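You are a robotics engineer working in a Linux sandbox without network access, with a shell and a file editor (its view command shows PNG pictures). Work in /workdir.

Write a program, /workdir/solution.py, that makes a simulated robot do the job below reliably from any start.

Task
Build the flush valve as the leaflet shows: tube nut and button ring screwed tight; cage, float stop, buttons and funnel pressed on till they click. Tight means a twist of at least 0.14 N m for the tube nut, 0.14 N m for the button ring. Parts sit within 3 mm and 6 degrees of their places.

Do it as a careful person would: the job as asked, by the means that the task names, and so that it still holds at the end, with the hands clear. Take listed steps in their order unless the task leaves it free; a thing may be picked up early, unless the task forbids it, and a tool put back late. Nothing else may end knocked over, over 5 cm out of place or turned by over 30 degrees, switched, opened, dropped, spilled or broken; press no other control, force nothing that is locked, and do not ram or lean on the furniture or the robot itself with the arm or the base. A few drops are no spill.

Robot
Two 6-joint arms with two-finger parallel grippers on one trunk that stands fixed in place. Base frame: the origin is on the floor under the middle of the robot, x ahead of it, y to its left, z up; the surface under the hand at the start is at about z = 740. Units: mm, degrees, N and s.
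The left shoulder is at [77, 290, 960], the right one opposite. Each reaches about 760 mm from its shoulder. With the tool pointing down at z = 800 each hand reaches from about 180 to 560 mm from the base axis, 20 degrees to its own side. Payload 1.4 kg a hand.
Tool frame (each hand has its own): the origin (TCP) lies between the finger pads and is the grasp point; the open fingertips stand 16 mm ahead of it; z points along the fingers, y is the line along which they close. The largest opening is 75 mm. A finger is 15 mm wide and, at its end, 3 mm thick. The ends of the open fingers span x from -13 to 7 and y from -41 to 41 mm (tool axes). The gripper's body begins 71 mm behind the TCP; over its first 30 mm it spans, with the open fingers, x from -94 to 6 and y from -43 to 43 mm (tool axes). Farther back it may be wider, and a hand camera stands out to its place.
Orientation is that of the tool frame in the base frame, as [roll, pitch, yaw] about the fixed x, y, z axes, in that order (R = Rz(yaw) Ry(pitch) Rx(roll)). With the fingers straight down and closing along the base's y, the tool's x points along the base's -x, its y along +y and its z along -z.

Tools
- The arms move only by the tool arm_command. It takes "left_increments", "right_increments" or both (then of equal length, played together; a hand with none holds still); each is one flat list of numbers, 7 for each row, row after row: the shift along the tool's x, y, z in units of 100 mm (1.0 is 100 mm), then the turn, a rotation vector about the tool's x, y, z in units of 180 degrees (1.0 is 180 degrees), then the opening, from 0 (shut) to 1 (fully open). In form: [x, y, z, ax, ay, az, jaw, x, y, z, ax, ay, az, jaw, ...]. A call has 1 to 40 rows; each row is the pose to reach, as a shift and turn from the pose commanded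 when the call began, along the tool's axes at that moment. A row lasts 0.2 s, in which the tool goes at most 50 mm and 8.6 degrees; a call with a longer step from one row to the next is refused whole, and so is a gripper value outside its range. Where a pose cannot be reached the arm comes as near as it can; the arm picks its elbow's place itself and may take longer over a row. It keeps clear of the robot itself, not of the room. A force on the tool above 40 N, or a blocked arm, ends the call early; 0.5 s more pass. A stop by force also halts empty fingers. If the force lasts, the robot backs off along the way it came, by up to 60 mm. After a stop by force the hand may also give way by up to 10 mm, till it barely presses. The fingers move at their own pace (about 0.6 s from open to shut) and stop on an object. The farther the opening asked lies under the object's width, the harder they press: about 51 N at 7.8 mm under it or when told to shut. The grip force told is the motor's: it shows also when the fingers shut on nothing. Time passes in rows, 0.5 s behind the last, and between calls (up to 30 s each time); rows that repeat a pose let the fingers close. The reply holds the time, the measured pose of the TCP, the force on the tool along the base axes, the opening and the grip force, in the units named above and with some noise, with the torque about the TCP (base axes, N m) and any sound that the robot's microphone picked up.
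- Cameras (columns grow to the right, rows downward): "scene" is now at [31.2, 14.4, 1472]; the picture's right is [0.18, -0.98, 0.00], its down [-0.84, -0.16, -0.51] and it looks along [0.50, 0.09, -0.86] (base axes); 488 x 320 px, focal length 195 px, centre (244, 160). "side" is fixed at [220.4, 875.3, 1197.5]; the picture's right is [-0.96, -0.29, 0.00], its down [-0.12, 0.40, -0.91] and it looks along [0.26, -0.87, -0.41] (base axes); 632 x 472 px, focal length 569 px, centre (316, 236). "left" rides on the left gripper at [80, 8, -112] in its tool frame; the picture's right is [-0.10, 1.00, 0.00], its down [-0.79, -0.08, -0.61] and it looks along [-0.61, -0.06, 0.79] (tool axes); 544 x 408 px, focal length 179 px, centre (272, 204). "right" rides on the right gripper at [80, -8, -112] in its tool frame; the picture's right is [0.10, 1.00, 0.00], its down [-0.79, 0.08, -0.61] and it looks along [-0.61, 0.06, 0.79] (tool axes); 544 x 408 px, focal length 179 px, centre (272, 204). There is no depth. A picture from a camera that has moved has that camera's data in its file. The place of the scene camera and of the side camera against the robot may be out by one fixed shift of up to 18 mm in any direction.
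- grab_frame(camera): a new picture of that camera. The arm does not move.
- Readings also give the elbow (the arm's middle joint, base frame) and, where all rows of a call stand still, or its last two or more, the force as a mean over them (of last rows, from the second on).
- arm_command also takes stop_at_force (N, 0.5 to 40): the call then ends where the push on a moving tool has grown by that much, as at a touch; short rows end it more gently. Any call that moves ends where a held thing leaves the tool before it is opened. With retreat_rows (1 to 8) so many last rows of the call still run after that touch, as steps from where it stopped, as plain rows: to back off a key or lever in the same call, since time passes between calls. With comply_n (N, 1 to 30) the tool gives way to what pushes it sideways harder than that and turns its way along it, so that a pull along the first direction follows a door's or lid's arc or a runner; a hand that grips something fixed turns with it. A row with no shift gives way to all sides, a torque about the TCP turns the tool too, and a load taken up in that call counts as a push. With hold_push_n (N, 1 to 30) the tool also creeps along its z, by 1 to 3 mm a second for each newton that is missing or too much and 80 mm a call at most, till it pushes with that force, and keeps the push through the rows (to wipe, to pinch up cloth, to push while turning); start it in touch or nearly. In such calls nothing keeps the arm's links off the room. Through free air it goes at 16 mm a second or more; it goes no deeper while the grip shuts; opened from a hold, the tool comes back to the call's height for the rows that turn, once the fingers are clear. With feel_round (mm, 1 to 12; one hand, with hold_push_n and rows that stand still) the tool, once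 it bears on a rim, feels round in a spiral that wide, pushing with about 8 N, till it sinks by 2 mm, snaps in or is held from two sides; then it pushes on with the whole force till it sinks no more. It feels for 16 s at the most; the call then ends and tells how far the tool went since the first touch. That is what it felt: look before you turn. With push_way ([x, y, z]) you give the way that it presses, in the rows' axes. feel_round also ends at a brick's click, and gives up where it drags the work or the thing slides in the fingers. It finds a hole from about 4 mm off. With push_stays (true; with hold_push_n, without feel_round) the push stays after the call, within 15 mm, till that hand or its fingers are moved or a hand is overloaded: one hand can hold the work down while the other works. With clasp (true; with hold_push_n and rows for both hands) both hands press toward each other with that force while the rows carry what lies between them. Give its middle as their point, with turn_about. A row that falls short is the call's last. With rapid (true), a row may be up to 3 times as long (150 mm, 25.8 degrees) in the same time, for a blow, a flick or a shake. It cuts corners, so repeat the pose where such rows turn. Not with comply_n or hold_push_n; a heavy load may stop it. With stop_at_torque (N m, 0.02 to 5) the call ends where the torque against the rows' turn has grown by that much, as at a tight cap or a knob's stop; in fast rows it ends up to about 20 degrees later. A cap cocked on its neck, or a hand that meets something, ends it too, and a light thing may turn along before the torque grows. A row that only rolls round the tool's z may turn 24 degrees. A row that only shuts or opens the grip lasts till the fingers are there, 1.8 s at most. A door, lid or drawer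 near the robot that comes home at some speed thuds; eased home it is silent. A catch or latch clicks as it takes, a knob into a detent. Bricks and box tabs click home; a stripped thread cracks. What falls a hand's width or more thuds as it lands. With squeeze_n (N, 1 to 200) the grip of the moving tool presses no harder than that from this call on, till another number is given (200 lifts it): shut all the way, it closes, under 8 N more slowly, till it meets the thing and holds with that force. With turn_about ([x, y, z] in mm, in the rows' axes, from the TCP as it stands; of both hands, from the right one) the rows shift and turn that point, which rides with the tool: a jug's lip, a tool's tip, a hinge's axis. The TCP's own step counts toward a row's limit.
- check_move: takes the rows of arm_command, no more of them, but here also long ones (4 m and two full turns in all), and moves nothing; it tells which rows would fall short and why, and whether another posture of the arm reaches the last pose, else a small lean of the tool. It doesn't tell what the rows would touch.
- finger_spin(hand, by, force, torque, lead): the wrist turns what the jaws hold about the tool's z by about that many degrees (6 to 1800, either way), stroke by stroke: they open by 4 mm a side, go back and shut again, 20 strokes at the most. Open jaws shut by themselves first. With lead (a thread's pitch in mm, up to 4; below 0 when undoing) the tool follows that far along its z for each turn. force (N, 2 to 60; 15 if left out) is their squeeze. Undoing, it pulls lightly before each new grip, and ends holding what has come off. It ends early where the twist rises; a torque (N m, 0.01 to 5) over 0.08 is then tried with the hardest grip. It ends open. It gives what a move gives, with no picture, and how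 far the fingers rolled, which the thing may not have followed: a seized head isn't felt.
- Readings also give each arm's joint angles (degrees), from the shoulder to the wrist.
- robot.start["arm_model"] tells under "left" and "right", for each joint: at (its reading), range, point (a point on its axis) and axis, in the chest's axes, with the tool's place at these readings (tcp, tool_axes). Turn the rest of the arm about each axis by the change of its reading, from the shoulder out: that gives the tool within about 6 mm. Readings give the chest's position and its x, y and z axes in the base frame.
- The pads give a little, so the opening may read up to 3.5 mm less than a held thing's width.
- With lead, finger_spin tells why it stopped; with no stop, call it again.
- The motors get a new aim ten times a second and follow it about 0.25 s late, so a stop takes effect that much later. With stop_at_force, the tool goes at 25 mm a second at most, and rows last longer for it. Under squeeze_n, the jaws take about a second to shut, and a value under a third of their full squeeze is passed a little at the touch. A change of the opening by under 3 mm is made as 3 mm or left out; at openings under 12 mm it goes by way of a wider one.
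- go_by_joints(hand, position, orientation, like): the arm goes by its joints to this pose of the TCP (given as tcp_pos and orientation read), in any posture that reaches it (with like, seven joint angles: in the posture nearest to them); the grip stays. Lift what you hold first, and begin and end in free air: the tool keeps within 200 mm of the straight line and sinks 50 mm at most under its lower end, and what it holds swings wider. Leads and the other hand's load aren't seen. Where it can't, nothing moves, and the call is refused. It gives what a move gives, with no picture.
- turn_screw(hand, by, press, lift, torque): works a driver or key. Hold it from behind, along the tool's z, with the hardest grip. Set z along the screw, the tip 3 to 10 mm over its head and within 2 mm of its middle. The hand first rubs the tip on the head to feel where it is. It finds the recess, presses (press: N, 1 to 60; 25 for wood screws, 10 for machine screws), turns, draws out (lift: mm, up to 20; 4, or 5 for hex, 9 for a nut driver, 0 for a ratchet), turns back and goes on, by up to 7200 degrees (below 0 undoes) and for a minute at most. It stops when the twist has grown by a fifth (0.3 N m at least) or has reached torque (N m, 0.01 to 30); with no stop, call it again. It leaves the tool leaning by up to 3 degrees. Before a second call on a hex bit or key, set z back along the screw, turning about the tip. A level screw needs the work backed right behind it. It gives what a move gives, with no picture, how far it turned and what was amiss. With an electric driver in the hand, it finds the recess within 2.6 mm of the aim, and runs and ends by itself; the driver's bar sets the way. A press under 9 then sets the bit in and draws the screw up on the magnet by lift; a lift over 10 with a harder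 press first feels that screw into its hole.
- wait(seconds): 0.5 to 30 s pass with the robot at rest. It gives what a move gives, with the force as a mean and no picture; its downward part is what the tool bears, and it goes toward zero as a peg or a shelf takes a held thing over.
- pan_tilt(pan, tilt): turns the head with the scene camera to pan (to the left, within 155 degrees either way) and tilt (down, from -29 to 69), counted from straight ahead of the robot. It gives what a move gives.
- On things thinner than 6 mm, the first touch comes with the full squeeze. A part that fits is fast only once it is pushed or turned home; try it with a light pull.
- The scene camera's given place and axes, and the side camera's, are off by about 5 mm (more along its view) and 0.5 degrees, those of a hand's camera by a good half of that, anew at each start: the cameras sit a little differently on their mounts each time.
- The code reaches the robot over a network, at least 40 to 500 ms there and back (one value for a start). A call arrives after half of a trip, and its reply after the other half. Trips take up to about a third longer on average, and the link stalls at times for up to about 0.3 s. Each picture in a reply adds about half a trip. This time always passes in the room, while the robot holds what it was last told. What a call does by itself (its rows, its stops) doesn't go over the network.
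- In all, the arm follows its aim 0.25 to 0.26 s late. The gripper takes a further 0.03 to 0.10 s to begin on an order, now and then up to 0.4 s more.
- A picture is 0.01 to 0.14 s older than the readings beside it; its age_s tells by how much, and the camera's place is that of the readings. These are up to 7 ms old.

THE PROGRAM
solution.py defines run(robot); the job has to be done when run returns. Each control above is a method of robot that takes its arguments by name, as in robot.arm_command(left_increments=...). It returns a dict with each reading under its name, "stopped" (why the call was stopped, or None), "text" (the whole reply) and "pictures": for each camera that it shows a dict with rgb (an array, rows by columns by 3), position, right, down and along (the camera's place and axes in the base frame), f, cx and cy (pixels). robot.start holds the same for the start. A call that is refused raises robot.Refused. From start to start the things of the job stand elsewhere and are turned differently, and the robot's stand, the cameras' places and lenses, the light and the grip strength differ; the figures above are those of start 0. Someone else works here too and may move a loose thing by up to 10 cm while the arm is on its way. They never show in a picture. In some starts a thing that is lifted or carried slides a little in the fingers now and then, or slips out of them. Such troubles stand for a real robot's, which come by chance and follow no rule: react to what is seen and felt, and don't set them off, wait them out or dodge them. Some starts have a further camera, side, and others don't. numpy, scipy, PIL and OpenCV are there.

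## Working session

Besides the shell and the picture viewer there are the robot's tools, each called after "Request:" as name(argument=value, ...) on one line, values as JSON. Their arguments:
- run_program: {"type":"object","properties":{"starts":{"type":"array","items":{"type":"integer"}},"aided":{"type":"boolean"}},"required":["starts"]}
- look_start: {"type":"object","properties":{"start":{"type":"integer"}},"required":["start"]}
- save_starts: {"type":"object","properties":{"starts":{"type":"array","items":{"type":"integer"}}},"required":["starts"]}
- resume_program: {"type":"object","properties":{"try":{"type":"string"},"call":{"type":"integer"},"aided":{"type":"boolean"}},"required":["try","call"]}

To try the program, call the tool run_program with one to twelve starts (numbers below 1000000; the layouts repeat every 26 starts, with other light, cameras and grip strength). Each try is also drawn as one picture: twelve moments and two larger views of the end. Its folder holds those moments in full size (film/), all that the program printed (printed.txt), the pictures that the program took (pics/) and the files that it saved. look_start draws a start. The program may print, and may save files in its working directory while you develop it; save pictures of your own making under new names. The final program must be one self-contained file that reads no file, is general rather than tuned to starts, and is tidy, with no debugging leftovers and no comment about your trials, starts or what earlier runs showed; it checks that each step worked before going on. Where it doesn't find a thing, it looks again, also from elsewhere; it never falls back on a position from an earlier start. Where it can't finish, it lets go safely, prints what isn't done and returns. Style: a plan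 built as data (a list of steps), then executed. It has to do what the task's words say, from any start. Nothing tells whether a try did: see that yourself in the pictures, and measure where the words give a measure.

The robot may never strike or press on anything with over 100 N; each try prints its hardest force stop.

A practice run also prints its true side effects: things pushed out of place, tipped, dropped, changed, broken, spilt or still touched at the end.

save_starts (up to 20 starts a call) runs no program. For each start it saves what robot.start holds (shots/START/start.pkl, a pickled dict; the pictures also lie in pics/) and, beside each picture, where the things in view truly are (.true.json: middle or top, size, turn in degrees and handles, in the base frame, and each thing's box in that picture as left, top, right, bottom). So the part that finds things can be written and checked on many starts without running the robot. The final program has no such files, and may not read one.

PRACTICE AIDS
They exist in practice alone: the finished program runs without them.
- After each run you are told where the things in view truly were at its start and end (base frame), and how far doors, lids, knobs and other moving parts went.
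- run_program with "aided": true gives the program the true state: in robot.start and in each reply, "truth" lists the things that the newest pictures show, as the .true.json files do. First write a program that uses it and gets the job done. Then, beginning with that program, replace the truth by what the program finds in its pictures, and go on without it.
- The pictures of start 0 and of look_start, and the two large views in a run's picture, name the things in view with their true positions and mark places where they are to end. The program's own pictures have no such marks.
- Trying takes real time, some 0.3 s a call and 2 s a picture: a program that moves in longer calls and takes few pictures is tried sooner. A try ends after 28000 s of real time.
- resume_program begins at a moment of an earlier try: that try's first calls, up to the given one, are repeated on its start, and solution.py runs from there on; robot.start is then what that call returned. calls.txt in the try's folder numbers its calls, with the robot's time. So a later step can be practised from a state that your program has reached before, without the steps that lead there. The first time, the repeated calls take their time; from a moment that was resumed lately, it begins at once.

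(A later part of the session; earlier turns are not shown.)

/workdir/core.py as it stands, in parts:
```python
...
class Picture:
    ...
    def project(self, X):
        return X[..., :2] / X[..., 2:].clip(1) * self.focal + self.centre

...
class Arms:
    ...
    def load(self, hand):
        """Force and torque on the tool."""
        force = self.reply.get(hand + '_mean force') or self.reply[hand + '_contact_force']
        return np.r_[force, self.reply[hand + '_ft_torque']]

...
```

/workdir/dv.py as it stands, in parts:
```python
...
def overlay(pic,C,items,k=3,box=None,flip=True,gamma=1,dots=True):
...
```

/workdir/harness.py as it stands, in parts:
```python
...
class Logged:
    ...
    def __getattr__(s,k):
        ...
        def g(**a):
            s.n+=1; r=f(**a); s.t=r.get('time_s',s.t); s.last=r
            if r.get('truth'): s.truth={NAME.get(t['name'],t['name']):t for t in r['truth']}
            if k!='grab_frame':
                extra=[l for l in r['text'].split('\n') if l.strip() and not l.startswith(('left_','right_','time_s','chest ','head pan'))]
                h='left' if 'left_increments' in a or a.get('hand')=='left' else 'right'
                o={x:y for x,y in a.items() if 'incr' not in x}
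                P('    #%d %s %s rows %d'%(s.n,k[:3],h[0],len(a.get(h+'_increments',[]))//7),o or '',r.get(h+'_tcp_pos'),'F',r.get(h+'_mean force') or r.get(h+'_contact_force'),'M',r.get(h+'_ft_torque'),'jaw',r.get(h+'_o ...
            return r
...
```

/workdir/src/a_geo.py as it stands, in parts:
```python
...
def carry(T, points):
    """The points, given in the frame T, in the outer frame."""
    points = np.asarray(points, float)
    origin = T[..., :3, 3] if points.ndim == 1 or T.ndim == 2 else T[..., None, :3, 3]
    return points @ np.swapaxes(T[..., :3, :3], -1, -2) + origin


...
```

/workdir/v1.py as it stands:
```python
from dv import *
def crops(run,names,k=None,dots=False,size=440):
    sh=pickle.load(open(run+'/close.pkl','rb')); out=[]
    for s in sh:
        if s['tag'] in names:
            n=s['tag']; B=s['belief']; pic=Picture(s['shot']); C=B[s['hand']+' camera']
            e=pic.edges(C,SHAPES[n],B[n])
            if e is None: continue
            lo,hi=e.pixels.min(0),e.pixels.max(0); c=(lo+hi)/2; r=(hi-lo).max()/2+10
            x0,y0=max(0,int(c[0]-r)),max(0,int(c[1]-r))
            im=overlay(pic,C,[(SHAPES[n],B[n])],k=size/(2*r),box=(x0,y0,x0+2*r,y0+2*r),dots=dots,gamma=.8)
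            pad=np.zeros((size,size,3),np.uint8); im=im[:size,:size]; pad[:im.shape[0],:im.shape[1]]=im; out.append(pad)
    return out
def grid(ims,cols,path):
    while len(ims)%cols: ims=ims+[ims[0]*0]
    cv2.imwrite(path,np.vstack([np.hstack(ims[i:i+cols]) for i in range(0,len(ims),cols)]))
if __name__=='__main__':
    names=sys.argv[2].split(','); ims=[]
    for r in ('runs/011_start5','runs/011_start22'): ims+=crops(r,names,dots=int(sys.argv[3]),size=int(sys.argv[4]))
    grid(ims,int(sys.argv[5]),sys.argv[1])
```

```bash
cd /workdir; grep -n 'fit \|cal ' runs/012_start24/log.txt | cut -c1-120; sed -n '/> fit tube/,/> fit seal/p' runs/012_start24/log.txt | cut -c1-210
```

```text
1:   0.0 cal False
2:   0.0 cal False
10:  13.2 cal False [  79.04    8.49 -111.62]
14:  17.4 cal True [  79.9     9.33 -111.06]
21:  24.9 cal False [  80.48   -7.82 -110.71]
25:  28.6 cal True [  80.9    -8.53 -113.32]
129: 124.2 > fit tube
191: 174.5 < fit right cpu 4.5
193: 174.5 > fit nut
267: 237.3 < fit right cpu 6.7
269: 237.3 > fit seal
332: 295.1 < fit right cpu 8.5
334: 295.1 > fit piston
398: 354.0 < fit left cpu 10.2
400: 354.0 > fit ring float
467: 429.0 < fit left cpu 7.8
469: 429.0 > fit cage
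538: 503.2 < fit left cpu 15.6
 124.2 > fit tube
 124.2 > fetch tube .
 124.2 > next_move tube .
 124.2 < next_move (right,G(h108 l20),135.00,None) cpu 0.3
 124.2 > pick right tube G(h108 l20) 135.00
 124.2 > park left
 124.2 > travel left T(200,480,1000;yaw -150 tilt 180)
 127.4     #64 arm l rows 3  [316.4, -54.3, 861.8] F [0.5, -1.0, 0.0] M [-0.07, 0.02, 0.02] jaw 18.3 0.1  left joints allow a turn about the tool's z of: [60.0, -180.0]
 133.2     #65 arm l rows 24  [191.6, 488.9, 1001.9] F [0.8, 1.1, 0.1] M [-0.03, 0.01, -0.03] jaw 18.3 0.0  left joints allow a turn about the tool's z of: [100.0, -140.0]
 133.2 > travel right T(543,-76,904;yaw -160 tilt 160)
 136.8     #66 arm r rows 13  [541.3, -73.3, 922.6] F [2.1, 0.3, 1.0] M [0.0, 0.0, -0.01] jaw 37.8 0.1  right joints allow a turn about the tool's z of: [110.0, -120.0]
 138.2     #67 arm r rows 3  [541.4, -73.1, 905.1] F [3.2, 1.7, -0.1] M [-0.01, 0.03, 0.03] jaw 37.8 0.1  right joints allow a turn about the tool's z of: [110.0, -120.0]
 138.2   look r #68 tube:89 riat:93 cage:57 siat:95 flop:86 laon:80 cpu 0.1
 138.2        tube T(544,-76,740;yaw -115 tilt 0) moved [-0.  0. -0.]  | foot T(325,-45,740;yaw -90 tilt 0)
 138.2 > close_on right tube G(h108 l20) . 35
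 140.8     #69 arm r rows 5  [542.9, -73.6, 861.4] F [2.3, 1.2, 0.1] M [0.0, 0.03, -0.04] jaw 37.8 0.1  right joints allow a turn about the tool's z of: [110.0, -120.0]
 140.8   look r #70 tube:82 riat:93 siat:92 laon:80 cpu 0.1
 140.8        tube T(544,-76,740;yaw -115 tilt 0) moved [ 0. -0. -0.]  | foot T(325,-45,740;yaw -90 tilt 0)
 142.8     #71 arm r rows 2  [543.3, -74.2, 859.0] F [1.3, 1.0, 1.1] M [0.02, 0.02, 0.01] jaw 37.8 0.1  right joints allow a turn about the tool's z of: [110.0, -120.0]
 142.8   look r #72 tube:83 riat:92 siat:95 laon:81 cpu 0.1
 142.8        tube T(544,-76,740;yaw -115 tilt 0) moved [ 0. -0. -0.]  | foot T(325,-45,740;yaw -90 tilt 0)
 145.2     #73 arm r rows 1 {'squeeze_n': 35} [543.2, -74.1, 859.0] F [-0.43, -0.03, 0.13] M [-0.02, 0.02, 0.0] jaw 24.9 35.9  right joints allow a turn about the tool's z of: [110.0, -120.0]
 146.9     #74 arm r rows 4  [541.6, -74.8, 884.4] F [-2.1, -0.7, -1.6] M [0.04, -0.01, -0.01] jaw 24.9 35.0  right joints allow a turn about the tool's z of: [110.0, -120.0]
 146.9   look r #75 tube:80 riat:93 cage:44 siat:93 flop:91 laon:79 cpu 0.1
 146.9        tube T(542,-78,766;yaw -115 tilt 1) moved [ 0.2 -0.8  0.5]  in hand [ 40.7  -0.7 108.8] | foot T(325,-45,740;yaw -90 tilt 0)
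 146.9 < fetch (right,G(h108 l20)) cpu 1.6
 146.9 > bring_on right tube G(h108 l20)
 146.9 > travel right T(325,-109,905;yaw 135 tilt 160)
 150.9     #76 arm r rows 11  [325.5, -108.4, 902.8] F [2.8, 1.9, 0.2] M [-0.02, 0.01, 0.04] jaw 24.9 35.6  right joints allow a turn about the tool's z of: [30.0, -210.0]
 150.9 > watch right tube (T(325,-109,872;yaw 135 tilt 160),T(325,-109,905;yaw 135 tilt 160))
 150.9 > travel left T(425,-105,860;yaw 90 tilt 101)
 156.9     #77 arm l rows 23  [416.8, -113.5, 878.5] F [0.0, 0.1, 0.9] M [-0.02, 0.01, 0.01] jaw 18.3 0.0  left joints allow a turn about the tool's z of: [100.0, -130.0]
 156.9 < watch True cpu 0.4
 156.9   look r #78 foot:74 tube:88 seal:90 coer:70 smon:76 cpu 0.2
 156.9        tube T(325,-112,785;yaw 180 tilt 1) moved [-0.9 -1.9 -1.7] seat off [ 2.52  0.34 29.34] tilt [-0.6  0.1] in hand [ 40.7  -0.6 108.8] | foot T(325,-45,740;yaw -90 tilt 0)
 156.9   look l #79 foot:71 tube:87 seal:84 coer:58 smon:74 fuel:62 cpu 0.2
 156.9        tube T(325,-112,785;yaw 180 tilt 0) moved [-0. -0. -0.] seat off [ 2.59  0.38 29.37] tilt [-0.4  0.3] in hand [ 40.8  -0.7 109. ] | foot T(325,-45,740;yaw -90 tilt 0)
 160.0     #80 arm r rows 4  [324.8, -106.5, 895.9] F [-0.4, -0.2, 0.8] M [-0.03, 0.02, 0.02] jaw 24.9 35.2  right joints allow a turn about the tool's z of: [30.0, -210.0]
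 160.0   look r #81 foot:76 tube:89 seal:85 coer:64 smon:80 cpu 0.2
 160.0        tube T(326,-109,778;yaw 180 tilt 0) moved [ 0.2 -0.5 -0.1] seat off [ 0.09  1.26 22.71] tilt [ 0.  -0.3] in hand [ 40.8  -0.7 109. ] | foot T(325,-45,740;yaw -90 tilt 0)
 160.0   look l #82 foot:76 tube:88 seal:83 coer:63 smon:78 fuel:65 cpu 0.2
 160.0        tube T(326,-109,779;yaw 180 tilt 0) moved [-0.1  0.   0.1] seat off [ 0.09  1.22 22.86] tilt [ 0.  -0.3] in hand [ 40.8  -0.7 109. ] | foot T(325,-45,740;yaw -90 tilt 0)
 162.8     #83 arm r rows 2  [324.0, -106.6, 894.4] F [0.2, -0.3, -0.1] M [0.0, 0.02, 0.03] jaw 24.9 35.4  right joints allow a turn about the tool's z of: [30.0, -210.0]
 162.8   look r #84 foot:76 tube:89 seal:87 coer:72 smon:80 cpu 0.2
 162.8        tube T(325,-109,777;yaw 180 tilt 0) moved [-0.1 -0.2 -0.1] seat off [ 0.47  0.25 21.28] tilt [-0.1 -0.2] in hand [ 40.8  -0.7 109. ] | foot T(325,-45,740;yaw -90 tilt 0)
 162.8   look l #85 foot:77 tube:77 seal:86 coer:65 smon:73 fuel:65 cpu 0.2
 162.8        tube T(324,-109,777;yaw 180 tilt 0) moved [-0.   0.1 -0.1] seat off [ 0.44  0.27 21.14] tilt [-0.  -0.2] in hand [ 40.9  -0.7 109. ] | foot T(324,-45,740;yaw -90 tilt 0)
 166.8     #86 arm r rows 8  [323.4, -105.4, 884.3] F [-0.77, -0.94, 0.42] M [-0.05, 0.01, -0.02] jaw 24.9 35.3  right joints allow a turn about the tool's z of: [30.0, -110.0]
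 168.9     #87 arm r rows 6  [323.4, -106.7, 873.0] F [-1.44, -0.57, 2.28] M [-0.02, 0.04, -0.02] jaw 24.9 35.3  right joints allow a turn about the tool's z of: [30.0, -100.0]
 168.9   look r #88 foot:78 tube:83 seal:86 smon:80 cpu 0.2
 168.9        tube T(324,-109,756;yaw 180 tilt 0) moved [0.5 0.  0.1] seat off [ 0.07  0.05 -0.01] tilt [-0.3 -0.5] in hand [ 40.2  -0.5 109.2] | foot T(325,-45,740;yaw -91 tilt 0)
 168.9   look l #89 foot:68 tube:78 seal:84 coer:61 smon:71 fuel:64 cpu 0.4
 168.9        tube T(324,-109,756;yaw 180 tilt 0) moved [-0.7  0.6  0.1] seat off [0.09 0.01 0.14] tilt [-0.2 -0.4] in hand [ 40.2  -0.5 109.2] | foot T(324,-45,740;yaw -91 tilt 0)
 168.9 < bring_on True cpu 2.3
 168.9 > leave right tube G(h108 l20)
 171.6     #90 arm r rows 1  [323.4, -106.7, 873.0] F [-0.3, 0.4, 2.1] M [-0.03, 0.01, -0.04] jaw 24.9 35.6  right joints allow a turn about the tool's z of: [30.0, -100.0]
 172.9     #91 arm r rows 1 {'squeeze_n': 200} [323.3, -106.7, 873.0] F [-0.33, -0.03, 0.97] M [-0.05, 0.0, -0.01] jaw 33.9 0.0  right joints allow a turn about the tool's z of: [30.0, -100.0]
 174.5     #92 arm r rows 4  [321.6, -108.3, 895.0] F [-0.6, 0.4, -1.9] M [-0.03, -0.07, 0.02] jaw 33.9 0.1  right joints allow a turn about the tool's z of: [30.0, -210.0]
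 174.5   look r #93 foot:78 tube:85 seal:89 coer:50 smon:78 fuel:30 cpu 0.3
 174.5        tube T(323,-109,757;yaw 180 tilt 1) moved [-0.3 -0.1  1.4] seat off [ 0.07 -0.23  1.52] tilt [-0.8 -0.7] | foot T(324,-45,740;yaw -91 tilt 0)
 174.5   look l #94 foot:68 tube:81 seal:88 coer:68 smon:74 fuel:65 cpu 0.3
 174.5        tube T(323,-109,756;yaw 180 tilt 0) moved [-0.2  0.1 -1.3] seat off [-0.01 -0.34  0.28] tilt [-0.4 -0.2] | foot T(324,-45,740;yaw -91 tilt 0)
 174.5 < fit right cpu 4.5
 174.5 == checkpoint tube call 94
 174.5 > fit nut
 174.5 > fetch nut .
 174.5 > next_move nut .
 174.5 < next_move (right,G(h9.5 l-30),75.00,None) cpu 0.4
 174.5 > pick right nut G(h9.5 l-30) 75.00
 174.5 > park left
 174.5 > travel left T(200,480,1000;yaw -150 tilt 180)
 182.8     #95 arm l rows 23  [193.6, 489.9, 1001.9] F [-1.0, -1.4, -1.0] M [-0.02, -0.06, 0.05] jaw 18.3 0.0  left joints allow a turn about the tool's z of: [100.0, -140.0]
 182.8 > travel right T(348,123,785;yaw 129 tilt 150)
 184.4     #96 arm r rows 3  [320.7, -110.0, 923.8] F [-3.4, -1.8, -3.1] M [0.04, -0.07, -0.03] jaw 53.9 0.0  right joints allow a turn about the tool's z of: [30.0, -210.0]
 188.0     #97 arm r rows 13  [346.5, 127.1, 792.0] F [-1.5, -0.9, 1.1] M [0.0, -0.01, 0.04] jaw 53.9 0.2  right joints allow a turn about the tool's z of: [20.0, -220.0]
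 188.0   look r #98 foot:79 tube:100 nuut:83 riat:92 cage:73 siat:88 flop:98 bung:66 laon:77 cpu 0.2
 188.0        nut T(344,128,740;yaw -126 tilt 0) moved [ 0. -0.  0.]  | foot T(324,-45,740;yaw -91 tilt 0)
 188.0 > close_on right nut G(h9.5 l-30) . 35
 190.6     #99 arm r rows 4  [346.7, 127.8, 761.4] F [-2.4, -2.1, 1.0] M [-0.05, -0.03, 0.02] jaw 53.9 0.0  right joints allow a turn about the tool's z of: [20.0, -220.0]
 190.6   look r #100 foot:82 nuut:81 riat:88 cage:69 siat:90 laon:80 cpu 0.2
 190.6        nut T(344,128,740;yaw -126 tilt 0) moved [0. 0. 0.]  | foot T(324,-44,740;yaw -91 tilt 0)
 192.8     #101 arm r rows 1 {'squeeze_n': 35} [346.5, 127.1, 760.9] F [2.01, 1.39, -0.26] M [0.01, -0.06, -0.04] jaw 40.9 34.9  right joints allow a turn about the tool's z of: [20.0, -220.0]
 194.5     #102 arm r rows 4  [346.0, 127.0, 788.7] F [-0.7, -0.6, -0.3] M [0.02, -0.03, -0.02] jaw 40.9 35.0  right joints allow a turn about the tool's z of: [20.0, -220.0]
 194.5   look r #103 foot:80 tube:100 nuut:87 riat:91 cage:73 siat:86 flop:100 bung:56 laon:72 cpu 0.3
 194.5        nut T(344,127,768;yaw -126 tilt 0) moved [-0.3 -0.5 -0.2]  in hand [-3.3  0.  16.5] | foot T(324,-44,740;yaw -91 tilt 0)
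 194.5 < fetch (right,G(h9.5 l-30)) cpu 1.9
 194.5 > bring_on right nut G(h9.5 l-30)
 194.5 > travel right T(325,-113,921;yaw 110 tilt 150)
 198.8     #104 arm r rows 12  [324.7, -109.9, 923.1] F [1.1, 0.6, 1.8] M [0.0, 0.05, -0.04] jaw 40.9 35.7  right joints allow a turn about the tool's z of: [30.0, -210.0]
 198.8 > watch right nut (T(325,-113,780;yaw 110 tilt 150),T(325,-113,921;yaw 110 tilt 150))
 198.8 > travel left T(236,-22,853;yaw 30 tilt 127)
 205.3     #105 arm l rows 27  [227.2, -28.6, 851.2] F [-3.2, 2.8, 1.1] M [0.02, -0.04, 0.0] jaw 18.3 0.0  left joints allow a turn about the tool's z of: [10.0, -230.0]
 205.3 < watch True cpu 0.2
 205.3   look r #106 foot:69 tube:62 nuut:79 riat:0 cage:21 siat:10 laon:0 cpu 0.5
 205.3        nut T(322,-105,905;yaw -145 tilt 1) moved [ 0.   0.5 -0.7] seat off [  0.18  -2.42 141.43] tilt [ 0.1 -0.7] in hand [-3.2  0.  16.2] | foot T(324,-44,740;yaw -91 tilt 0)
 205.3   look l #107 foot:73 tube:72 nuut:80 cpu 0.1
 205.3        nut T(322,-105,905;yaw -145 tilt 0) moved [-0.2  0.2 -0.3] seat off [  0.51  -2.66 141.35] tilt [-0.3  0.1] in hand [-3.1 -0.1 16.4] | foot T(324,-44,740;yaw -91 tilt 0)
 208.8     #108 arm r rows 4  [323.7, -113.5, 910.4] F [0.7, 1.3, 1.3] M [-0.02, 0.0, -0.03] jaw 40.9 35.6  right joints allow a turn about the tool's z of: [30.0, -110.0]
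 208.8   look r #109 foot:67 tube:42 nuut:75 riat:0 cage:19 siat:0 laon:0 cpu 0.5
 208.8        nut T(321,-108,893;yaw -145 tilt 0) moved [-0.5  0.2 -0.1] seat off [  1.81   0.61 128.98] tilt [-0.2 -0. ] in hand [-3.1 -0.  16.4] | foot T(324,-44,740;yaw -91 tilt 0)
 208.8   look l #110 foot:70 tube:72 nuut:79 cpu 0.1
 208.8        nut T(321,-108,893;yaw -145 tilt 0) moved [-0.1  0.1 -0. ] seat off [  1.97   0.57 129.03] tilt [-0.3 -0.1] in hand [-3.1 -0.1 16.5] | foot T(324,-44,740;yaw -91 tilt 0)
 211.8     #111 arm r rows 2  [325.2, -113.2, 909.2] F [-0.2, -0.4, -0.5] M [0.04, 0.02, -0.01] jaw 40.9 35.0  right joints allow a turn about the tool's z of: [30.0, -110.0]
 211.8   look r #112 foot:65 tube:40 nuut:70 riat:0 cage:10 laon:0 cpu 0.5
 211.8        nut T(322,-108,891;yaw -145 tilt 0) moved [-0.1 -0.1 -0.1] seat off [  0.48   0.28 127.77] tilt [-0.1 -0.1] in hand [-3.  -0.1 16.3] | foot T(324,-44,740;yaw -91 tilt 0)
 211.8   look l #113 foot:70 tube:74 nuut:78 cpu 0.1
 211.8        nut T(322,-108,891;yaw -145 tilt 0) moved [-0.  0. -0.] seat off [  0.52   0.27 127.82] tilt [-0.1 -0.2] in hand [-3.1 -0.1 16.3] | foot T(324,-44,740;yaw -91 tilt 0)
 215.9     #114 arm r rows 7  [325.6, -112.9, 900.1] F [-0.22, 0.26, 1.25] M [-0.03, 0.04, -0.03] jaw 40.9 35.3  right joints allow a turn about the tool's z of: [30.0, -110.0]
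 217.3     #115 arm r rows 2  [324.6, -113.1, 899.4] F [0.9, 0.1, 0.7] M [-0.02, 0.03, 0.03] jaw 40.9 35.1  right joints allow a turn about the tool's z of: [30.0, -110.0]
 217.3   look r #116 foot:63 tube:42 nuut:75 riat:0 cage:24 laon:0 cpu 0.5
 217.3        nut T(322,-108,882;yaw -145 tilt 1) moved [ 0.1 -0.2 -0.1] seat off [  0.59   0.46 118.12] tilt [-0.1 -0.6] in hand [-3.1 -0.1 16.2] | foot T(324,-44,740;yaw -91 tilt 0)
 217.3   look l #117 foot:71 tube:73 nuut:67 cpu 0.2
 217.3        nut T(322,-108,882;yaw -145 tilt 1) moved [ 0.3  0.2 -0.2] seat off [  0.74   0.4  117.99] tilt [-0.1 -0.6] in hand [-3.1 -0.1 16.3] | foot T(324,-44,740;yaw -91 tilt 0)
 220.4     #118 arm r rows 2  [324.3, -112.7, 899.4] F [1.2, -0.3, 1.5] M [-0.04, 0.05, 0.01] jaw 40.9 35.3  right joints allow a turn about the tool's z of: [30.0, -110.0]
 220.4   look r #119 foot:67 tube:30 nuut:76 riat:0 cage:32 laon:0 cpu 0.4
 220.4        nut T(322,-108,882;yaw -145 tilt 0) moved [ 0.4 -0.3  0. ] seat off [  0.59   0.15 118.06] tilt [ 0.1 -0.1] in hand [-3.1 -0.1 16.3] | foot T(324,-44,740;yaw -91 tilt 0)
 220.4   look l #120 foot:76 tube:72 nuut:67 cpu 0.2
 220.4        nut T(322,-108,882;yaw -145 tilt 0) moved [ 0.1  0.  -0.1] seat off [  0.56   0.16 118.01] tilt [ 0.1 -0.1] in hand [-3.1 -0.1 16.3] | foot T(324,-44,740;yaw -91 tilt 0)
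 224.5     #121 arm r rows 7  [324.9, -113.5, 890.2] F [0.06, -0.08, 1.37] M [0.0, 0.0, 0.05] jaw 40.9 35.1  right joints allow a turn about the tool's z of: [30.0, -110.0]
 228.2     #122 arm r rows 14  [324.8, -112.2, 794.3] F [-3.3, -1.4, 3.0] M [-0.01, 0.06, 0.09] jaw 40.9 34.9  right joints allow a turn about the tool's z of: [30.0, -210.0]
 228.2   look r #123 foot:75 tube:55 nuut:80 cpu 0.1
 228.2        nut T(324,-108,777;yaw -145 tilt 0) moved [ 0.7 -0.5 -0.3] seat off [-0.53  0.18 13.3 ] tilt [ 0.1 -0. ] in hand [-3.2 -0.1 16.3] | foot T(324,-44,740;yaw -90 tilt 0)
 228.2   look l #124 foot:71 tube:80 nuut:83 cpu 0.1
 228.2        nut T(324,-108,777;yaw -145 tilt 0) moved [ 0.2 -0.2 -0.2] seat off [-0.42  0.04 13.16] tilt [-0.1  0.3] in hand [-3.2 -0.2 16.5] | foot T(324,-44,740;yaw -90 tilt 0)
 232.0     #125 arm r rows 8  [323.6, -112.3, 787.9] F [-1.2, -1.19, 5.56] M [-0.15, 0.0, -0.01] jaw 40.9 35.5  right joints allow a turn about the tool's z of: [30.0, -210.0]
 232.0   look r #126 foot:78 tube:42 nuut:78 cpu 0.1
 232.0        nut T(323,-108,770;yaw -145 tilt 0) moved [0.2 0.1 0.1] seat off [-0.11 -0.26  6.9 ] tilt [-0.4  0.3] in hand [-3.2 -0.1 16.5] | foot T(324,-45,740;yaw -91 tilt 0)
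 232.0   look l #127 foot:70 tube:73 nuut:72 cpu 0.1
 232.0        nut T(323,-109,770;yaw -145 tilt 0) moved [ 0.  -0.4 -0.2] seat off [-0.15 -0.15  6.75] tilt [-0.5 -0. ] in hand [-3.4 -0.2 16.6] | foot T(324,-45,740;yaw -91 tilt 0)
 232.0 < bring_on True cpu 4.5
 232.0 > leave right nut G(h9.5 l-30)
 234.4     #128 arm r rows 1  [323.4, -112.3, 788.4] F [1.6, -0.9, 0.2] M [-0.05, 0.07, 0.03] jaw 40.9 35.6  right joints allow a turn about the tool's z of: [30.0, -210.0]
 235.7     #129 arm r rows 1 {'squeeze_n': 200} [323.2, -112.7, 787.9] F [-0.32, -0.28, 0.45] M [0.03, 0.02, 0.0] jaw 49.9 0.1  right joints allow a turn about the tool's z of: [30.0, -210.0]
 237.3     #130 arm r rows 4  [320.8, -113.3, 811.1] F [-0.9, -0.9, -1.0] M [0.05, -0.02, 0.0] jaw 49.9 0.1  right joints allow a turn about the tool's z of: [30.0, -210.0]
 237.3   look r #131 foot:72 tube:78 nuut:95 laon:89 cpu 0.1
 237.3        nut T(323,-109,770;yaw -145 tilt 0) moved [ 0.   0.1 -0.2] seat off [-0.03 -0.13  6.49] tilt [-0.  -0.2] | foot T(324,-45,740;yaw -91 tilt 0)
 237.3   look l #132 foot:76 tube:77 nuut:67 cpu 0.1
 237.3        nut T(323,-109,770;yaw -145 tilt 1) moved [ 0.  -0.1  0.2] seat off [-0.04 -0.02  6.74] tilt [ 0.3 -0.4] | foot T(324,-45,740;yaw -91 tilt 0)
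 237.3 < fit right cpu 6.7
 237.3 == checkpoint nut call 132
 237.3 > fit seal
```

View /workdir/runs/012_start24/film.png

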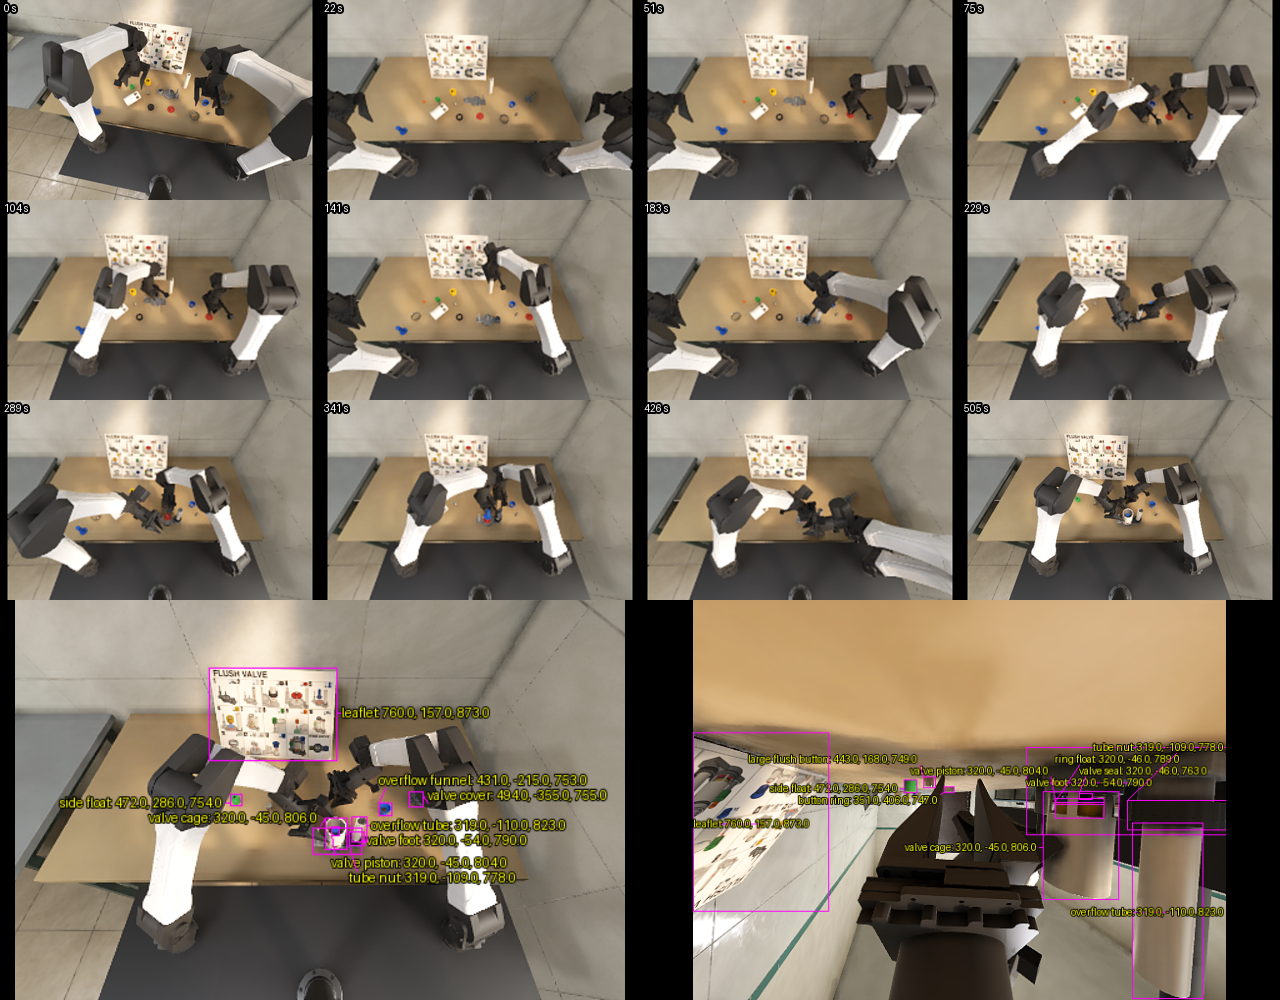

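```bash
cd /workdir && sed -i "s/not l.startswith(('left_','right_','time_s','chest ','head pan'))/not l.startswith(('left_','right_','time_s','chest ','head pan')) and 'joints allow' not in l/" harness.py && cat > lg.sh <<'EOF'
#!/bin/bash
# lg.sh run from to : compact log
sed -n "/$2/,/$3/p" runs/$1/log.txt | sed -E 's/(left|right) joints allow.*//; s/\| foot.*//; s/ cpu [0-9.]+//; s/in hand.*//; s/ +/ /g; s/ T\([^)]*\) moved/ mv/; s/(-?[0-9]+\.[0-9])[0-9]* /\1 /g' | grep -vE '> (fetch|next_move|travel|close_on)|< (fetch|bring_on)' | awk '/^ ?[0-9.]+ look/{printf "%s",$0; getline; if ($0 ~ / mv /) {sub(/^ ?[0-9.]+/,""); print " ::"$0} else {print ""; print}; next} {print}' | cut -c1-${4:-220}
EOF
chmod +x lg.sh; ./lg.sh 012_start24 '> fit cage' 'zzz'; grep -E 'seat off' runs/012_start24/log.txt | sed -n '20,62p' | sed -E 's/T\(.*seat off//; s/in hand.*//; s/\| foot.*//' | paste - - | cut -c1-170
```

```text
 429.0 > fit cage
 429.0 < next_move (left,G(h82 l-55),-180.00,None)
 429.0 > pick left cage G(h82 l-55) -180.00
 433.0 #231 arm l rows 3 [313.0, -50.2, 872.8] F [-0.6, -0.4, -0.4] M [-0.03, -0.04, 0.01] jaw 69.5 0.1 
 436.9 #232 arm l rows 14 [351.3, 278.3, 832.7] F [-3.5, -0.4, 0.2] M [-0.05, -0.11, -0.06] jaw 69.5 0.2 
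 436.9 look l #233 foot:64 tube:73 nuut:19 seal:0 pion:37 riat:88 cage:82 siat:92 flop:93 bung:81 laon:0 fuel:37 :: cage mv [-0. 0. -0.] 
 440.0 #234 arm l rows 6 [351.3, 280.5, 777.6] F [-0.5, -0.2, 1.6] M [0.01, 0.02, 0.02] jaw 69.5 0.1 
 440.0 look l #235 foot:66 tube:89 nuut:21 seal:16 pion:54 riat:86 cage:59 siat:90 flop:93 bung:73 laon:60 :: cage mv [ 0. 0. -0.] 
 442.9 #236 arm l rows 1 {'squeeze_n': 35} [349.7, 279.6, 776.1] F [-0.03, -0.16, 0.89] M [0.01, -0.09, -0.07] jaw 56.3 35.4 
 444.6 #237 arm l rows 4 [348.7, 280.7, 805.6] F [3.2, 0.2, -2.6] M [0.02, 0.07, -0.03] jaw 56.3 35.5 
 444.6 look l #238 foot:64 tube:85 nuut:21 seal:12 pion:48 riat:90 cage:55 siat:93 flop:90 coer:11 bung:73 laon:52 fuel:35 :: cage mv [ 0.4 -0.1 0.1] 
 444.6 > bring_on left cage G(h82 l-55)
 452.1 #239 arm l rows 24 [320.7, -50.8, 935.0] F [0.3, 0.1, 0.7] M [0.02, -0.02, -0.01] jaw 56.3 35.7 
 452.1 > watch left cage (T(323,-43,839;yaw -115 tilt 125),T(324,-43,936;yaw -115 tilt 125))
 461.6 #240 arm r rows 33 [447.1, -45.1, 776.3] F [-7.4, -0.6, 2.3] M [0.03, -0.11, 0.02] jaw 27.5 0.1 
 461.6 < watch True
 461.6 look l #241 foot:48 tube:80 nuut:26 seal:31 pion:33 cage:75 coer:67 smon:77 fuel:70 :: cage mv [ 0.3 1.3 -1.5] seat off [-3.3 1.4 92.05] tilt [ 1. -0.1] 
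 461.6 look r #242 foot:67 tube:92 nuut:80 seal:8 pion:71 riat:87 cage:75 siat:88 bung:67 laon:91 :: cage mv [0.1 0. 0.5] seat off [-3.3 1.4 92.56] tilt [ 1. -0.1] 
 466.1 #243 arm l rows 3 [318.5, -51.8, 923.5] F [-1.9, 0.7, -0.1] M [0.06, -0.02, 0.04] jaw 56.3 35.4 
 466.1 look l #244 foot:46 tube:82 nuut:23 seal:31 pion:36 cage:71 coer:72 smon:74 fuel:72 :: cage mv [ 0.2 0.3 -0.3] seat off [-1.3 -0.0 82.45] tilt [0.4 0.2] 
 466.1 look r #245 foot:66 tube:72 nuut:70 seal:5 pion:71 riat:89 cage:75 siat:89 bung:65 laon:90 :: cage mv [-0. -0.3 0.2] seat off [-1.0 -0.0 82.69] tilt [0.4 0.2] 
 471.3 #246 arm l rows 7 [318.1, -51.9, 914.0] F [0.74, -0.07, 0.15] M [0.02, 0.02, -0.02] jaw 56.3 35.2 
 474.2 #247 arm l rows 10 [315.7, -51.6, 850.8] F [-0.1, 0.2, 0.3] M [0.06, 0.04, 0.04] jaw 56.3 36.3 
 474.2 look l #248 foot:57 tube:84 seal:17 pion:81 cage:70 coer:66 smon:81 fuel:77 :: cage mv [-0.4 -0.7 -0.8] seat off [-0.1 -3.6 9.65] tilt [-0.1 0.6] 
 474.2 look r #249 foot:61 tube:90 nuut:78 riat:49 cage:59 siat:89 bung:68 laon:84 :: cage mv [0.5 0.4 0.4] seat off [-0.6 -3.4 10.02] tilt [0.1 0.5] 
 478.1 #250 arm l rows 2 [318.2, -52.1, 850.8] F [0.2, 0.0, 0.1] M [-0.05, 0.01, 0.03] jaw 56.3 35.4 
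 478.1 look l #251 foot:65 tube:80 seal:25 pion:76 cage:68 coer:72 smon:85 fuel:81 :: cage mv [-0.4 -0.2 -0. ] seat off [ 0.0 -0.7 9.89] tilt [0. 0.] 
 478.1 look r #252 foot:60 tube:90 nuut:72 riat:34 cage:66 siat:91 bung:65 laon:81 :: cage mv [ 0. -0.1 -0.1] seat off [ 0.1 -0.7 9.84] tilt [0. 0.] 
 483.1 #253 arm l rows 7 [318.4, -51.9, 841.8] F [-2.97, 1.02, 2.11] M [0.1, 0.01, 0.03] jaw 56.3 35.7 
 483.1 look l #254 foot:53 tube:85 seal:11 pion:80 cage:72 coer:70 smon:77 fuel:79 :: cage mv [-0.3 -0.8 0.1] seat off [ 1.4 -0.2 1.11] tilt [-0.4 0.4] 
 483.1 look r #255 foot:59 tube:65 nuut:73 pion:27 riat:37 cage:57 siat:89 bung:68 laon:79 :: cage mv [0.2 0.4 0.3] seat off [0.8 0.1 1.46] tilt [-0.1 0.2] 
 483.1 > press left cage
 487.5 #256 arm l rows 4 [317.9, -50.8, 838.3] F [-2.18, 0.7, 10.09] M [0.16, -0.04, -0.02] jaw 56.3 35.6 
 489.2 #257 arm l rows 4 [316.5, -50.4, 836.0] F [0.36, 0.72, 17.59] M [0.17, 0.1, -0.01] jaw 56.3 35.4 
 490.9 #258 arm l rows 4 [313.8, -48.8, 832.1] F [-1.02, 0.67, 24.47] M [0.21, -0.06, 0.07] jaw 56.3 35.1 
 492.6 #259 arm l rows 4 [311.4, -47.6, 826.6] F [1.88, 0.11, 29.52] M [0.17, 0.15, -0.04] jaw 56.3 35.7 
 494.2 #260 arm l rows 4 [310.3, -53.2, 845.3] F [0.23, 0.99, 37.19] M [-0.09, -0.05, -0.06] jaw 56.3 35.2 stopped in row 4 (left hand): the arm was blocked; the commanded pose is now the measured one 
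 496.5 #261 arm l rows 9 [301.9, -48.7, 848.1] F [-4.3, 0.8, 0.6] M [0.06, -0.09, 0.0] jaw 56.3 35.6 stopped in row 7 (left hand): the force on the tool passed its limit at 41 N (the readings are from after the stop); th
 499.2 #262 arm l rows 9 [315.8, -51.7, 837.8] F [-1.7, 1.2, 3.9] M [-0.31, 0.11, -0.07] jaw 56.3 34.9 
 499.2 < press False
 499.2 > leave left cage G(h82 l-55)
 500.2 #263 arm l rows 1 [314.7, -52.5, 837.6] F [0.7, 1.1, 4.7] M [-0.34, 0.2, 0.01] jaw 56.3 35.8 
 501.5 #264 arm l rows 1 {'squeeze_n': 200} [319.4, -47.1, 824.3] F [0.54, -0.26, 1.6] M [-0.13, -0.02, -0.04] jaw 66.2 0.0 
 503.2 #265 arm l rows 4 [322.7, -40.2, 823.6] F [-0.1, -0.2, -1.7] M [-0.01, -0.03, -0.03] jaw 66.2 0.0 
 503.2 look l #266 foot:53 tube:62 nuut:0 seal:21 pion:86 cage:74 coer:76 smon:83 fuel:85 :: cage mv [-0.7 -0.4 2. ] seat off [ 0.3 -0.4 -0.25] tilt [ 0. -0.2] 
 503.2 look r #267 foot:47 tube:33 nuut:69 pion:29 riat:42 cage:43 siat:90 bung:68 laon:83 :: cage mv [ 0.1 -0.1 0.1] seat off [ 0.3 -0.3 -0.17] tilt [ 0. -0.3] 
 503.2 < fit left
 503.2 == checkpoint cage call 267
 220.4        nut  [  0.56   0.16 118.01] tilt [ 0.1 -0.1] 	 228.2        nut  [-0.53  0.18 13.3 ] tilt [ 0.1 -0. ] 
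 228.2        nut  [-0.42  0.04 13.16] tilt [-0.1  0.3] 	 232.0        nut  [-0.11 -0.26  6.9 ] tilt [-0.4  0.3] 
 232.0        nut  [-0.15 -0.15  6.75] tilt [-0.5 -0. ] 	 237.3        nut  [-0.03 -0.13  6.49] tilt [-0.  -0.2] 
 237.3        nut  [-0.04 -0.02  6.74] tilt [ 0.3 -0.4] 	 269.4        seal  [ 0.14 -0.3  71.03] tilt [-0.4 -0.2] 
 269.4        seal  [ 0.65 -1.67 74.73] tilt [-2.8  0.5] 	 273.3        seal  [ 0.15 -1.77 56.85] tilt [-0.4  0.4] 
 273.3        seal  [ 0.13 -6.94 61.01] tilt [-0.2  3.5] 	 277.0        seal  [ 0.05  1.51 61.01] tilt [-0.  0.] 
 277.0        seal  [ 0.07  3.65 60.66] tilt [ 0.7 -1.6] 	 280.6        seal  [ 0.69  2.9  56.64] tilt [-0.  -1.9] 
 280.6        seal  [-0.04  2.81 58.74] tilt [ 4.  -2.4] 	 288.7        seal  [-0.59 -0.64 44.83] tilt [0.6 4.6] 
 288.7        seal  [-0.47 -0.96 46.27] tilt [-0.4  8.2] 	 295.1        seal  [-0.    0.   46.27] tilt [-0. -0.] 
 295.1        seal  [ 0.   -0.   46.27] tilt [-0. -0.] 	 328.4        piston  [-1.26 -0.26 56.21] tilt [0.5 0.1] 
 328.4        piston  [-1.32 -0.35 56.78] tilt [ 0.6 -0. ] 	 332.7        piston  [-0.21 -0.98 46.44] tilt [0.3 0.1] 
 332.7        piston  [-0.29 -0.91 46.42] tilt [0.3 0.1] 	 336.6        piston  [-0.04 -1.41 41.78] tilt [0.  0.3] 
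 336.6        piston  [-0.09 -1.39 41.84] tilt [0.  0.3] 	 340.6        piston  [-0.39 -0.41 43.3 ] tilt [-0.1  0.2] 
 340.6        piston  [-0.4  -0.37 43.24] tilt [-0.1  0.2] 	 348.1        piston  [-0.4  -0.52  0.05] tilt [0.4 0.4] 
 348.1        piston  [-0.46 -0.47  0.27] tilt [0.5 0.3] 	 354.0        piston  [-0.18 -0.46  0.09] tilt [-0.2 -0.2] 
 354.0        piston  [-0.23 -0.43  0.44] tilt [-0.1 -0.3] 	 411.5        ring float  [-2.49 -2.07 65.99] tilt [0.1 0.6] 
 411.5        ring float  [-2.31 -1.92 65.88] tilt [0.1 0.8] 	 415.1        ring float  [ 0.27  0.85 67.02] tilt [ 0.2 -0.1] 
 415.1        ring float  [ 0.47  1.06 66.83] tilt [ 0.2 -0. ] 	 423.2        ring float  [ 0.39  0.21 -0.37] tilt [0.  0.4] 
 423.2        ring float  [ 0.38  0.19 -0.37] tilt [0.  0.4] 	 429.0        ring float  [-0.05  0.05  0.23] tilt [0.6 0.4] 
 429.0        ring float  [-0.05  0.05  0.23] tilt [0.6 0.4] 	 461.6        cage  [-3.39  1.43 92.05] tilt [ 1.  -0.1] 
 461.6        cage  [-3.33  1.44 92.56] tilt [ 1.  -0.1] 	 466.1        cage  [-1.34 -0.05 82.45] tilt [0.4 0.2] 
 466.1        cage  [-1.05 -0.07 82.69] tilt [0.4 0.2] 	
```

```bash
cd /workdir && grep -h '#' runs/012_*/log.txt | sed -E 's/(left|right) joints allow[^|]*//' | grep -E '[a-z]{4,} [a-z]{2,} [a-z]{2,}' | cut -c1-330; ./lg.sh 012_start24 '> fit seal' '> fit piston'
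```

```text
 494.2     #260 arm l rows 4  [310.3, -53.2, 845.3] F [0.23, 0.99, 37.19] M [-0.09, -0.05, -0.06] jaw 56.3 35.2 stopped in row 4 (left hand): the arm was blocked; the commanded pose is now the measured one | stops so far: 1 | stopped in row 4 (left hand): the arm was blocked; the commanded pose is now the measured one
 496.5     #261 arm l rows 9  [301.9, -48.7, 848.1] F [-4.3, 0.8, 0.6] M [0.06, -0.09, 0.0] jaw 56.3 35.6 stopped in row 7 (left hand): the force on the tool passed its limit at 41 N (the readings are from after the stop); the commanded pose is now the measured one | stops so far: 2, the hardest at 41 N | stopped in row 7 (left 
 499.2     #262 arm l rows 9  [315.8, -51.7, 837.8] F [-1.7, 1.2, 3.9] M [-0.31, 0.11, -0.07] jaw 56.3 34.9  | stops so far: 2, the hardest at 41 N
 500.2     #263 arm l rows 1  [314.7, -52.5, 837.6] F [0.7, 1.1, 4.7] M [-0.34, 0.2, 0.01] jaw 56.3 35.8  | stops so far: 2, the hardest at 41 N
 501.5     #264 arm l rows 1 {'squeeze_n': 200} [319.4, -47.1, 824.3] F [0.54, -0.26, 1.6] M [-0.13, -0.02, -0.04] jaw 66.2 0.0  | stops so far: 2, the hardest at 41 N
 503.2     #265 arm l rows 4  [322.7, -40.2, 823.6] F [-0.1, -0.2, -1.7] M [-0.01, -0.03, -0.03] jaw 66.2 0.0  | stops so far: 2, the hardest at 41 N
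 237.3 > fit seal
 237.3 < next_move (right,G(h10 l-15),0.00,None)
 237.3 > pick right seal G(h10 l-15) 0.00
 241.0 #133 arm r rows 6 [319.3, -114.4, 927.9] F [-0.2, -0.5, -2.2] M [0.02, -0.05, 0.0] jaw 31.0 0.1 
 244.8 #134 arm r rows 14 [349.5, -315.0, 784.6] F [-1.7, -0.1, 1.2] M [0.03, 0.04, -0.06] jaw 31.0 0.1 
 244.8 look r #135 foot:53 nuut:66 seal:93 smon:69 fuel:83 :: seal mv [0. 0. 0.] 
 247.1 #136 arm r rows 4 [349.0, -317.3, 761.6] F [-0.7, 1.1, 0.8] M [0.04, -0.02, -0.05] jaw 31.0 0.0 
 247.1 look r #137 foot:55 nuut:75 seal:91 smon:75 fuel:89 :: seal mv [-0. 0. 0.] 
 250.5 #138 arm r rows 1 {'squeeze_n': 7} [348.5, -317.5, 761.3] F [1.08, 0.51, 0.65] M [-0.1, -0.08, -0.05] jaw 14.1 7.4 
 252.2 #139 arm r rows 4 [347.2, -317.2, 789.5] F [-0.1, -0.3, -1.8] M [0.01, -0.05, -0.05] jaw 14.1 7.2 
 252.2 look r #140 foot:56 nuut:77 seal:50 smon:80 fuel:82 :: seal mv [ 1.7 -0.7 -6.2] 
 252.2 > bring_on right seal G(h10 l-15)
 252.2 > park left
 259.5 #141 arm l rows 27 [193.3, 489.8, 1001.9] F [1.5, 0.4, 0.4] M [0.0, -0.07, 0.01] jaw 18.3 0.0 
 263.5 #142 arm r rows 15 [323.4, -43.4, 855.4] F [1.2, 0.8, 0.3] M [-0.05, 0.03, 0.01] jaw 14.1 6.7 
 263.5 > watch right seal (T(326,-45,782;yaw 179 tilt 163),T(327,-45,853;yaw 179 tilt 163))
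 269.4 #143 arm l rows 24 [207.8, -5.6, 897.4] F [-0.4, -0.2, 0.4] M [0.02, 0.02, 0.02] jaw 18.3 0.2 
 269.4 < watch True
 269.4 look r #144 foot:66 tube:79 nuut:91 seal:53 riat:94 cage:65 siat:94 flop:88 coer:67 laon:74 smon:83 fuel:86 :: seal mv [-0. -0.7 -0.4] seat off [ 0.1 -0.3 71.03] tilt [-0.4 -0.2] 
 269.4 look l #145 foot:54 tube:87 nuut:66 seal:39 coer:65 fuel:39 :: seal mv [-1.1 -0.4 3.7] seat off [ 0.6 -1.6 74.73] tilt [-2.8 0.5] 
 273.3 #146 arm r rows 4 [324.2, -44.8, 837.3] F [2.4, 1.8, 0.0] M [-0.03, -0.01, 0.03] jaw 14.1 7.0 
 273.3 look r #147 foot:73 tube:83 nuut:97 seal:53 riat:94 cage:64 siat:96 flop:92 coer:65 laon:73 smon:82 fuel:81 :: seal mv [-1.1 0.4 0. ] seat off [ 0.1 -1.7 56.85] tilt [-0.4 0.4] 
 273.3 look l #148 foot:75 tube:91 nuut:87 seal:56 coer:52 fuel:0 :: seal mv [-5.1 0. 4.2] seat off [ 0.1 -6.9 61.01] tilt [-0.2 3.5] 
 277.0 #149 arm r rows 3 [330.8, -44.1, 837.9] F [1.8, 1.8, -0.6] M [0.0, 0.04, 0.01] jaw 14.1 7.7 
 277.0 look r #150 foot:73 tube:80 nuut:94 seal:16 riat:95 cage:63 siat:90 flop:91 coer:63 laon:74 smon:83 fuel:80 :: seal mv [ 0.9 -0.6 -0.2] seat off [ 0.0 1.5 61.01] tilt [-0. 0.] 
 277.0 look l #151 foot:73 tube:95 nuut:87 seal:56 :: seal mv [ 2.1 -0. -0.4] seat off [ 0.0 3.6 60.66] tilt [ 0.7 -1.6] 
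 280.6 #152 arm r rows 2 [327.0, -44.3, 836.7] F [-0.5, -0.4, 0.4] M [0.0, 0.0, 0.03] jaw 14.1 7.0 
 280.6 look r #153 foot:70 tube:77 nuut:88 seal:45 riat:95 cage:62 siat:93 flop:90 coer:66 laon:81 smon:76 fuel:77 :: seal mv [ 3.3 -0.1 -3. ] seat off [ 0.6 2.9 56.64] tilt [-0. -1.9] 
 280.6 look l #154 foot:63 tube:96 nuut:90 seal:72 :: seal mv [0.3 0.6 2.1] seat off [-0.0 2.8 58.74] tilt [ 4. -2.4] 
 285.3 #155 arm r rows 8 [323.8, -43.1, 825.6] F [-4.88, -3.79, 0.85] M [0.06, -0.1, 0.05] jaw 16.9 10.9 
 288.7 #156 arm r rows 12 [324.8, -42.4, 820.6] F [2.12, -1.0, 17.18] M [-0.23, -0.12, -0.03] jaw 17.4 7.2 
 288.7 look r #157 foot:60 tube:51 nuut:82 seal:77 riat:93 cage:55 siat:93 coer:56 laon:76 smon:0 fuel:65 :: seal mv [-1.3 -0.2 2.1] seat off [-0.5 -0.6 44.83] tilt [0.6 4.6] 
 288.7 look l #158 foot:76 tube:91 nuut:86 seal:83 :: seal mv [-0.3 -0.1 1.4] seat off [-0.4 -0.9 46.27] tilt [-0.4 8.2] 
 288.7 > leave right seal G(h10 l-15)
 292.1 #159 arm r rows 1 [322.9, -42.2, 823.5] F [0.7, 0.4, 0.5] M [0.01, -0.05, 0.02] jaw 17.4 7.9 
 293.4 #160 arm r rows 1 {'squeeze_n': 200} [322.9, -41.4, 822.8] F [2.73, 0.91, 1.36] M [-0.02, 0.06, 0.01] jaw 27.5 0.2 
 295.1 #161 arm r rows 4 [322.1, -42.0, 844.9] F [1.2, -0.6, 0.1] M [0.05, -0.02, 0.0] jaw 27.5 0.1 
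 295.1 look r #162 foot:65 tube:78 nuut:92 seal:33 riat:93 cage:56 siat:93 coer:62 laon:71 smon:74 fuel:86 :: seal mv [-0.2 0.1 0. ] seat off [-0. 0. 46.27] tilt [-0. -0.] 
 295.1 look l #163 foot:72 tube:95 nuut:96 seal:0 coer:65 fuel:95 :: seal mv [-0.5 -0.3 -0. ] seat off [ 0. -0. 46.27] tilt [-0. -0.] 
 295.1 < fit right
 295.1 == checkpoint seal call 163
 295.1 > fit piston
```

```bash
cd /workdir && cat > ov.py <<'EOF'
"""ov.py run calls [dots] [size] [radius px] [focus]: crops of looks with the belief drawn in"""
from harness import *
from v1 import grid
def crop(run,n,dots=1,size=400,rad_=None,focus=None):
    d=pickle.load(open('/workdir/runs/%s/ov/%04d.pkl'%(run,n),'rb')); B=d['after']; pic=Picture(d['shot']); C=B[d['hand']+' camera']; f=focus or d['focus']
    items=[(SHAPES[k],B[k]) for k in SHAPES if k in B]
    if f in B and rad_!=0:
        X=carry(inv(C)@B[f],SHAPES[f].middle); c=pic.project(X); r=rad_ or max(30,1.4*SHAPES[f].radius*pic.focal/X[2])
    else: c=np.array([272,204]); r=272
    x0,y0=[int(np.clip(c[i]-r,0,max(0,pic.extent[i]-2*r))) for i in (0,1)]
    im=overlay(pic,C,items,k=size/(2*r),box=(x0,y0,x0+2*r,y0+2*r),dots=dots,gamma=.8)
    pad=np.zeros((size,size,3),np.uint8); im=im[:size,:size]; pad[:im.shape[0],:im.shape[1]]=im
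    cv2.putText(pad,'%d%s'%(n,d['hand'][0]),(4,18),0,.6,(0,255,255),2); return pad
if __name__=='__main__':
    a=sys.argv; ims=[crop(a[1],int(n),*[int(v) for v in a[3:6]],*a[6:]) for n in a[2].split(',')]
    size=ims[0].shape[0]; grid(ims,min(len(ims),1600//size),'/workdir/v/a.png')
EOF
python3 ov.py 012_start24 137,140,144,145,147,148,153,154,157,158,162,163 0 400
```

```text
(no output)
```

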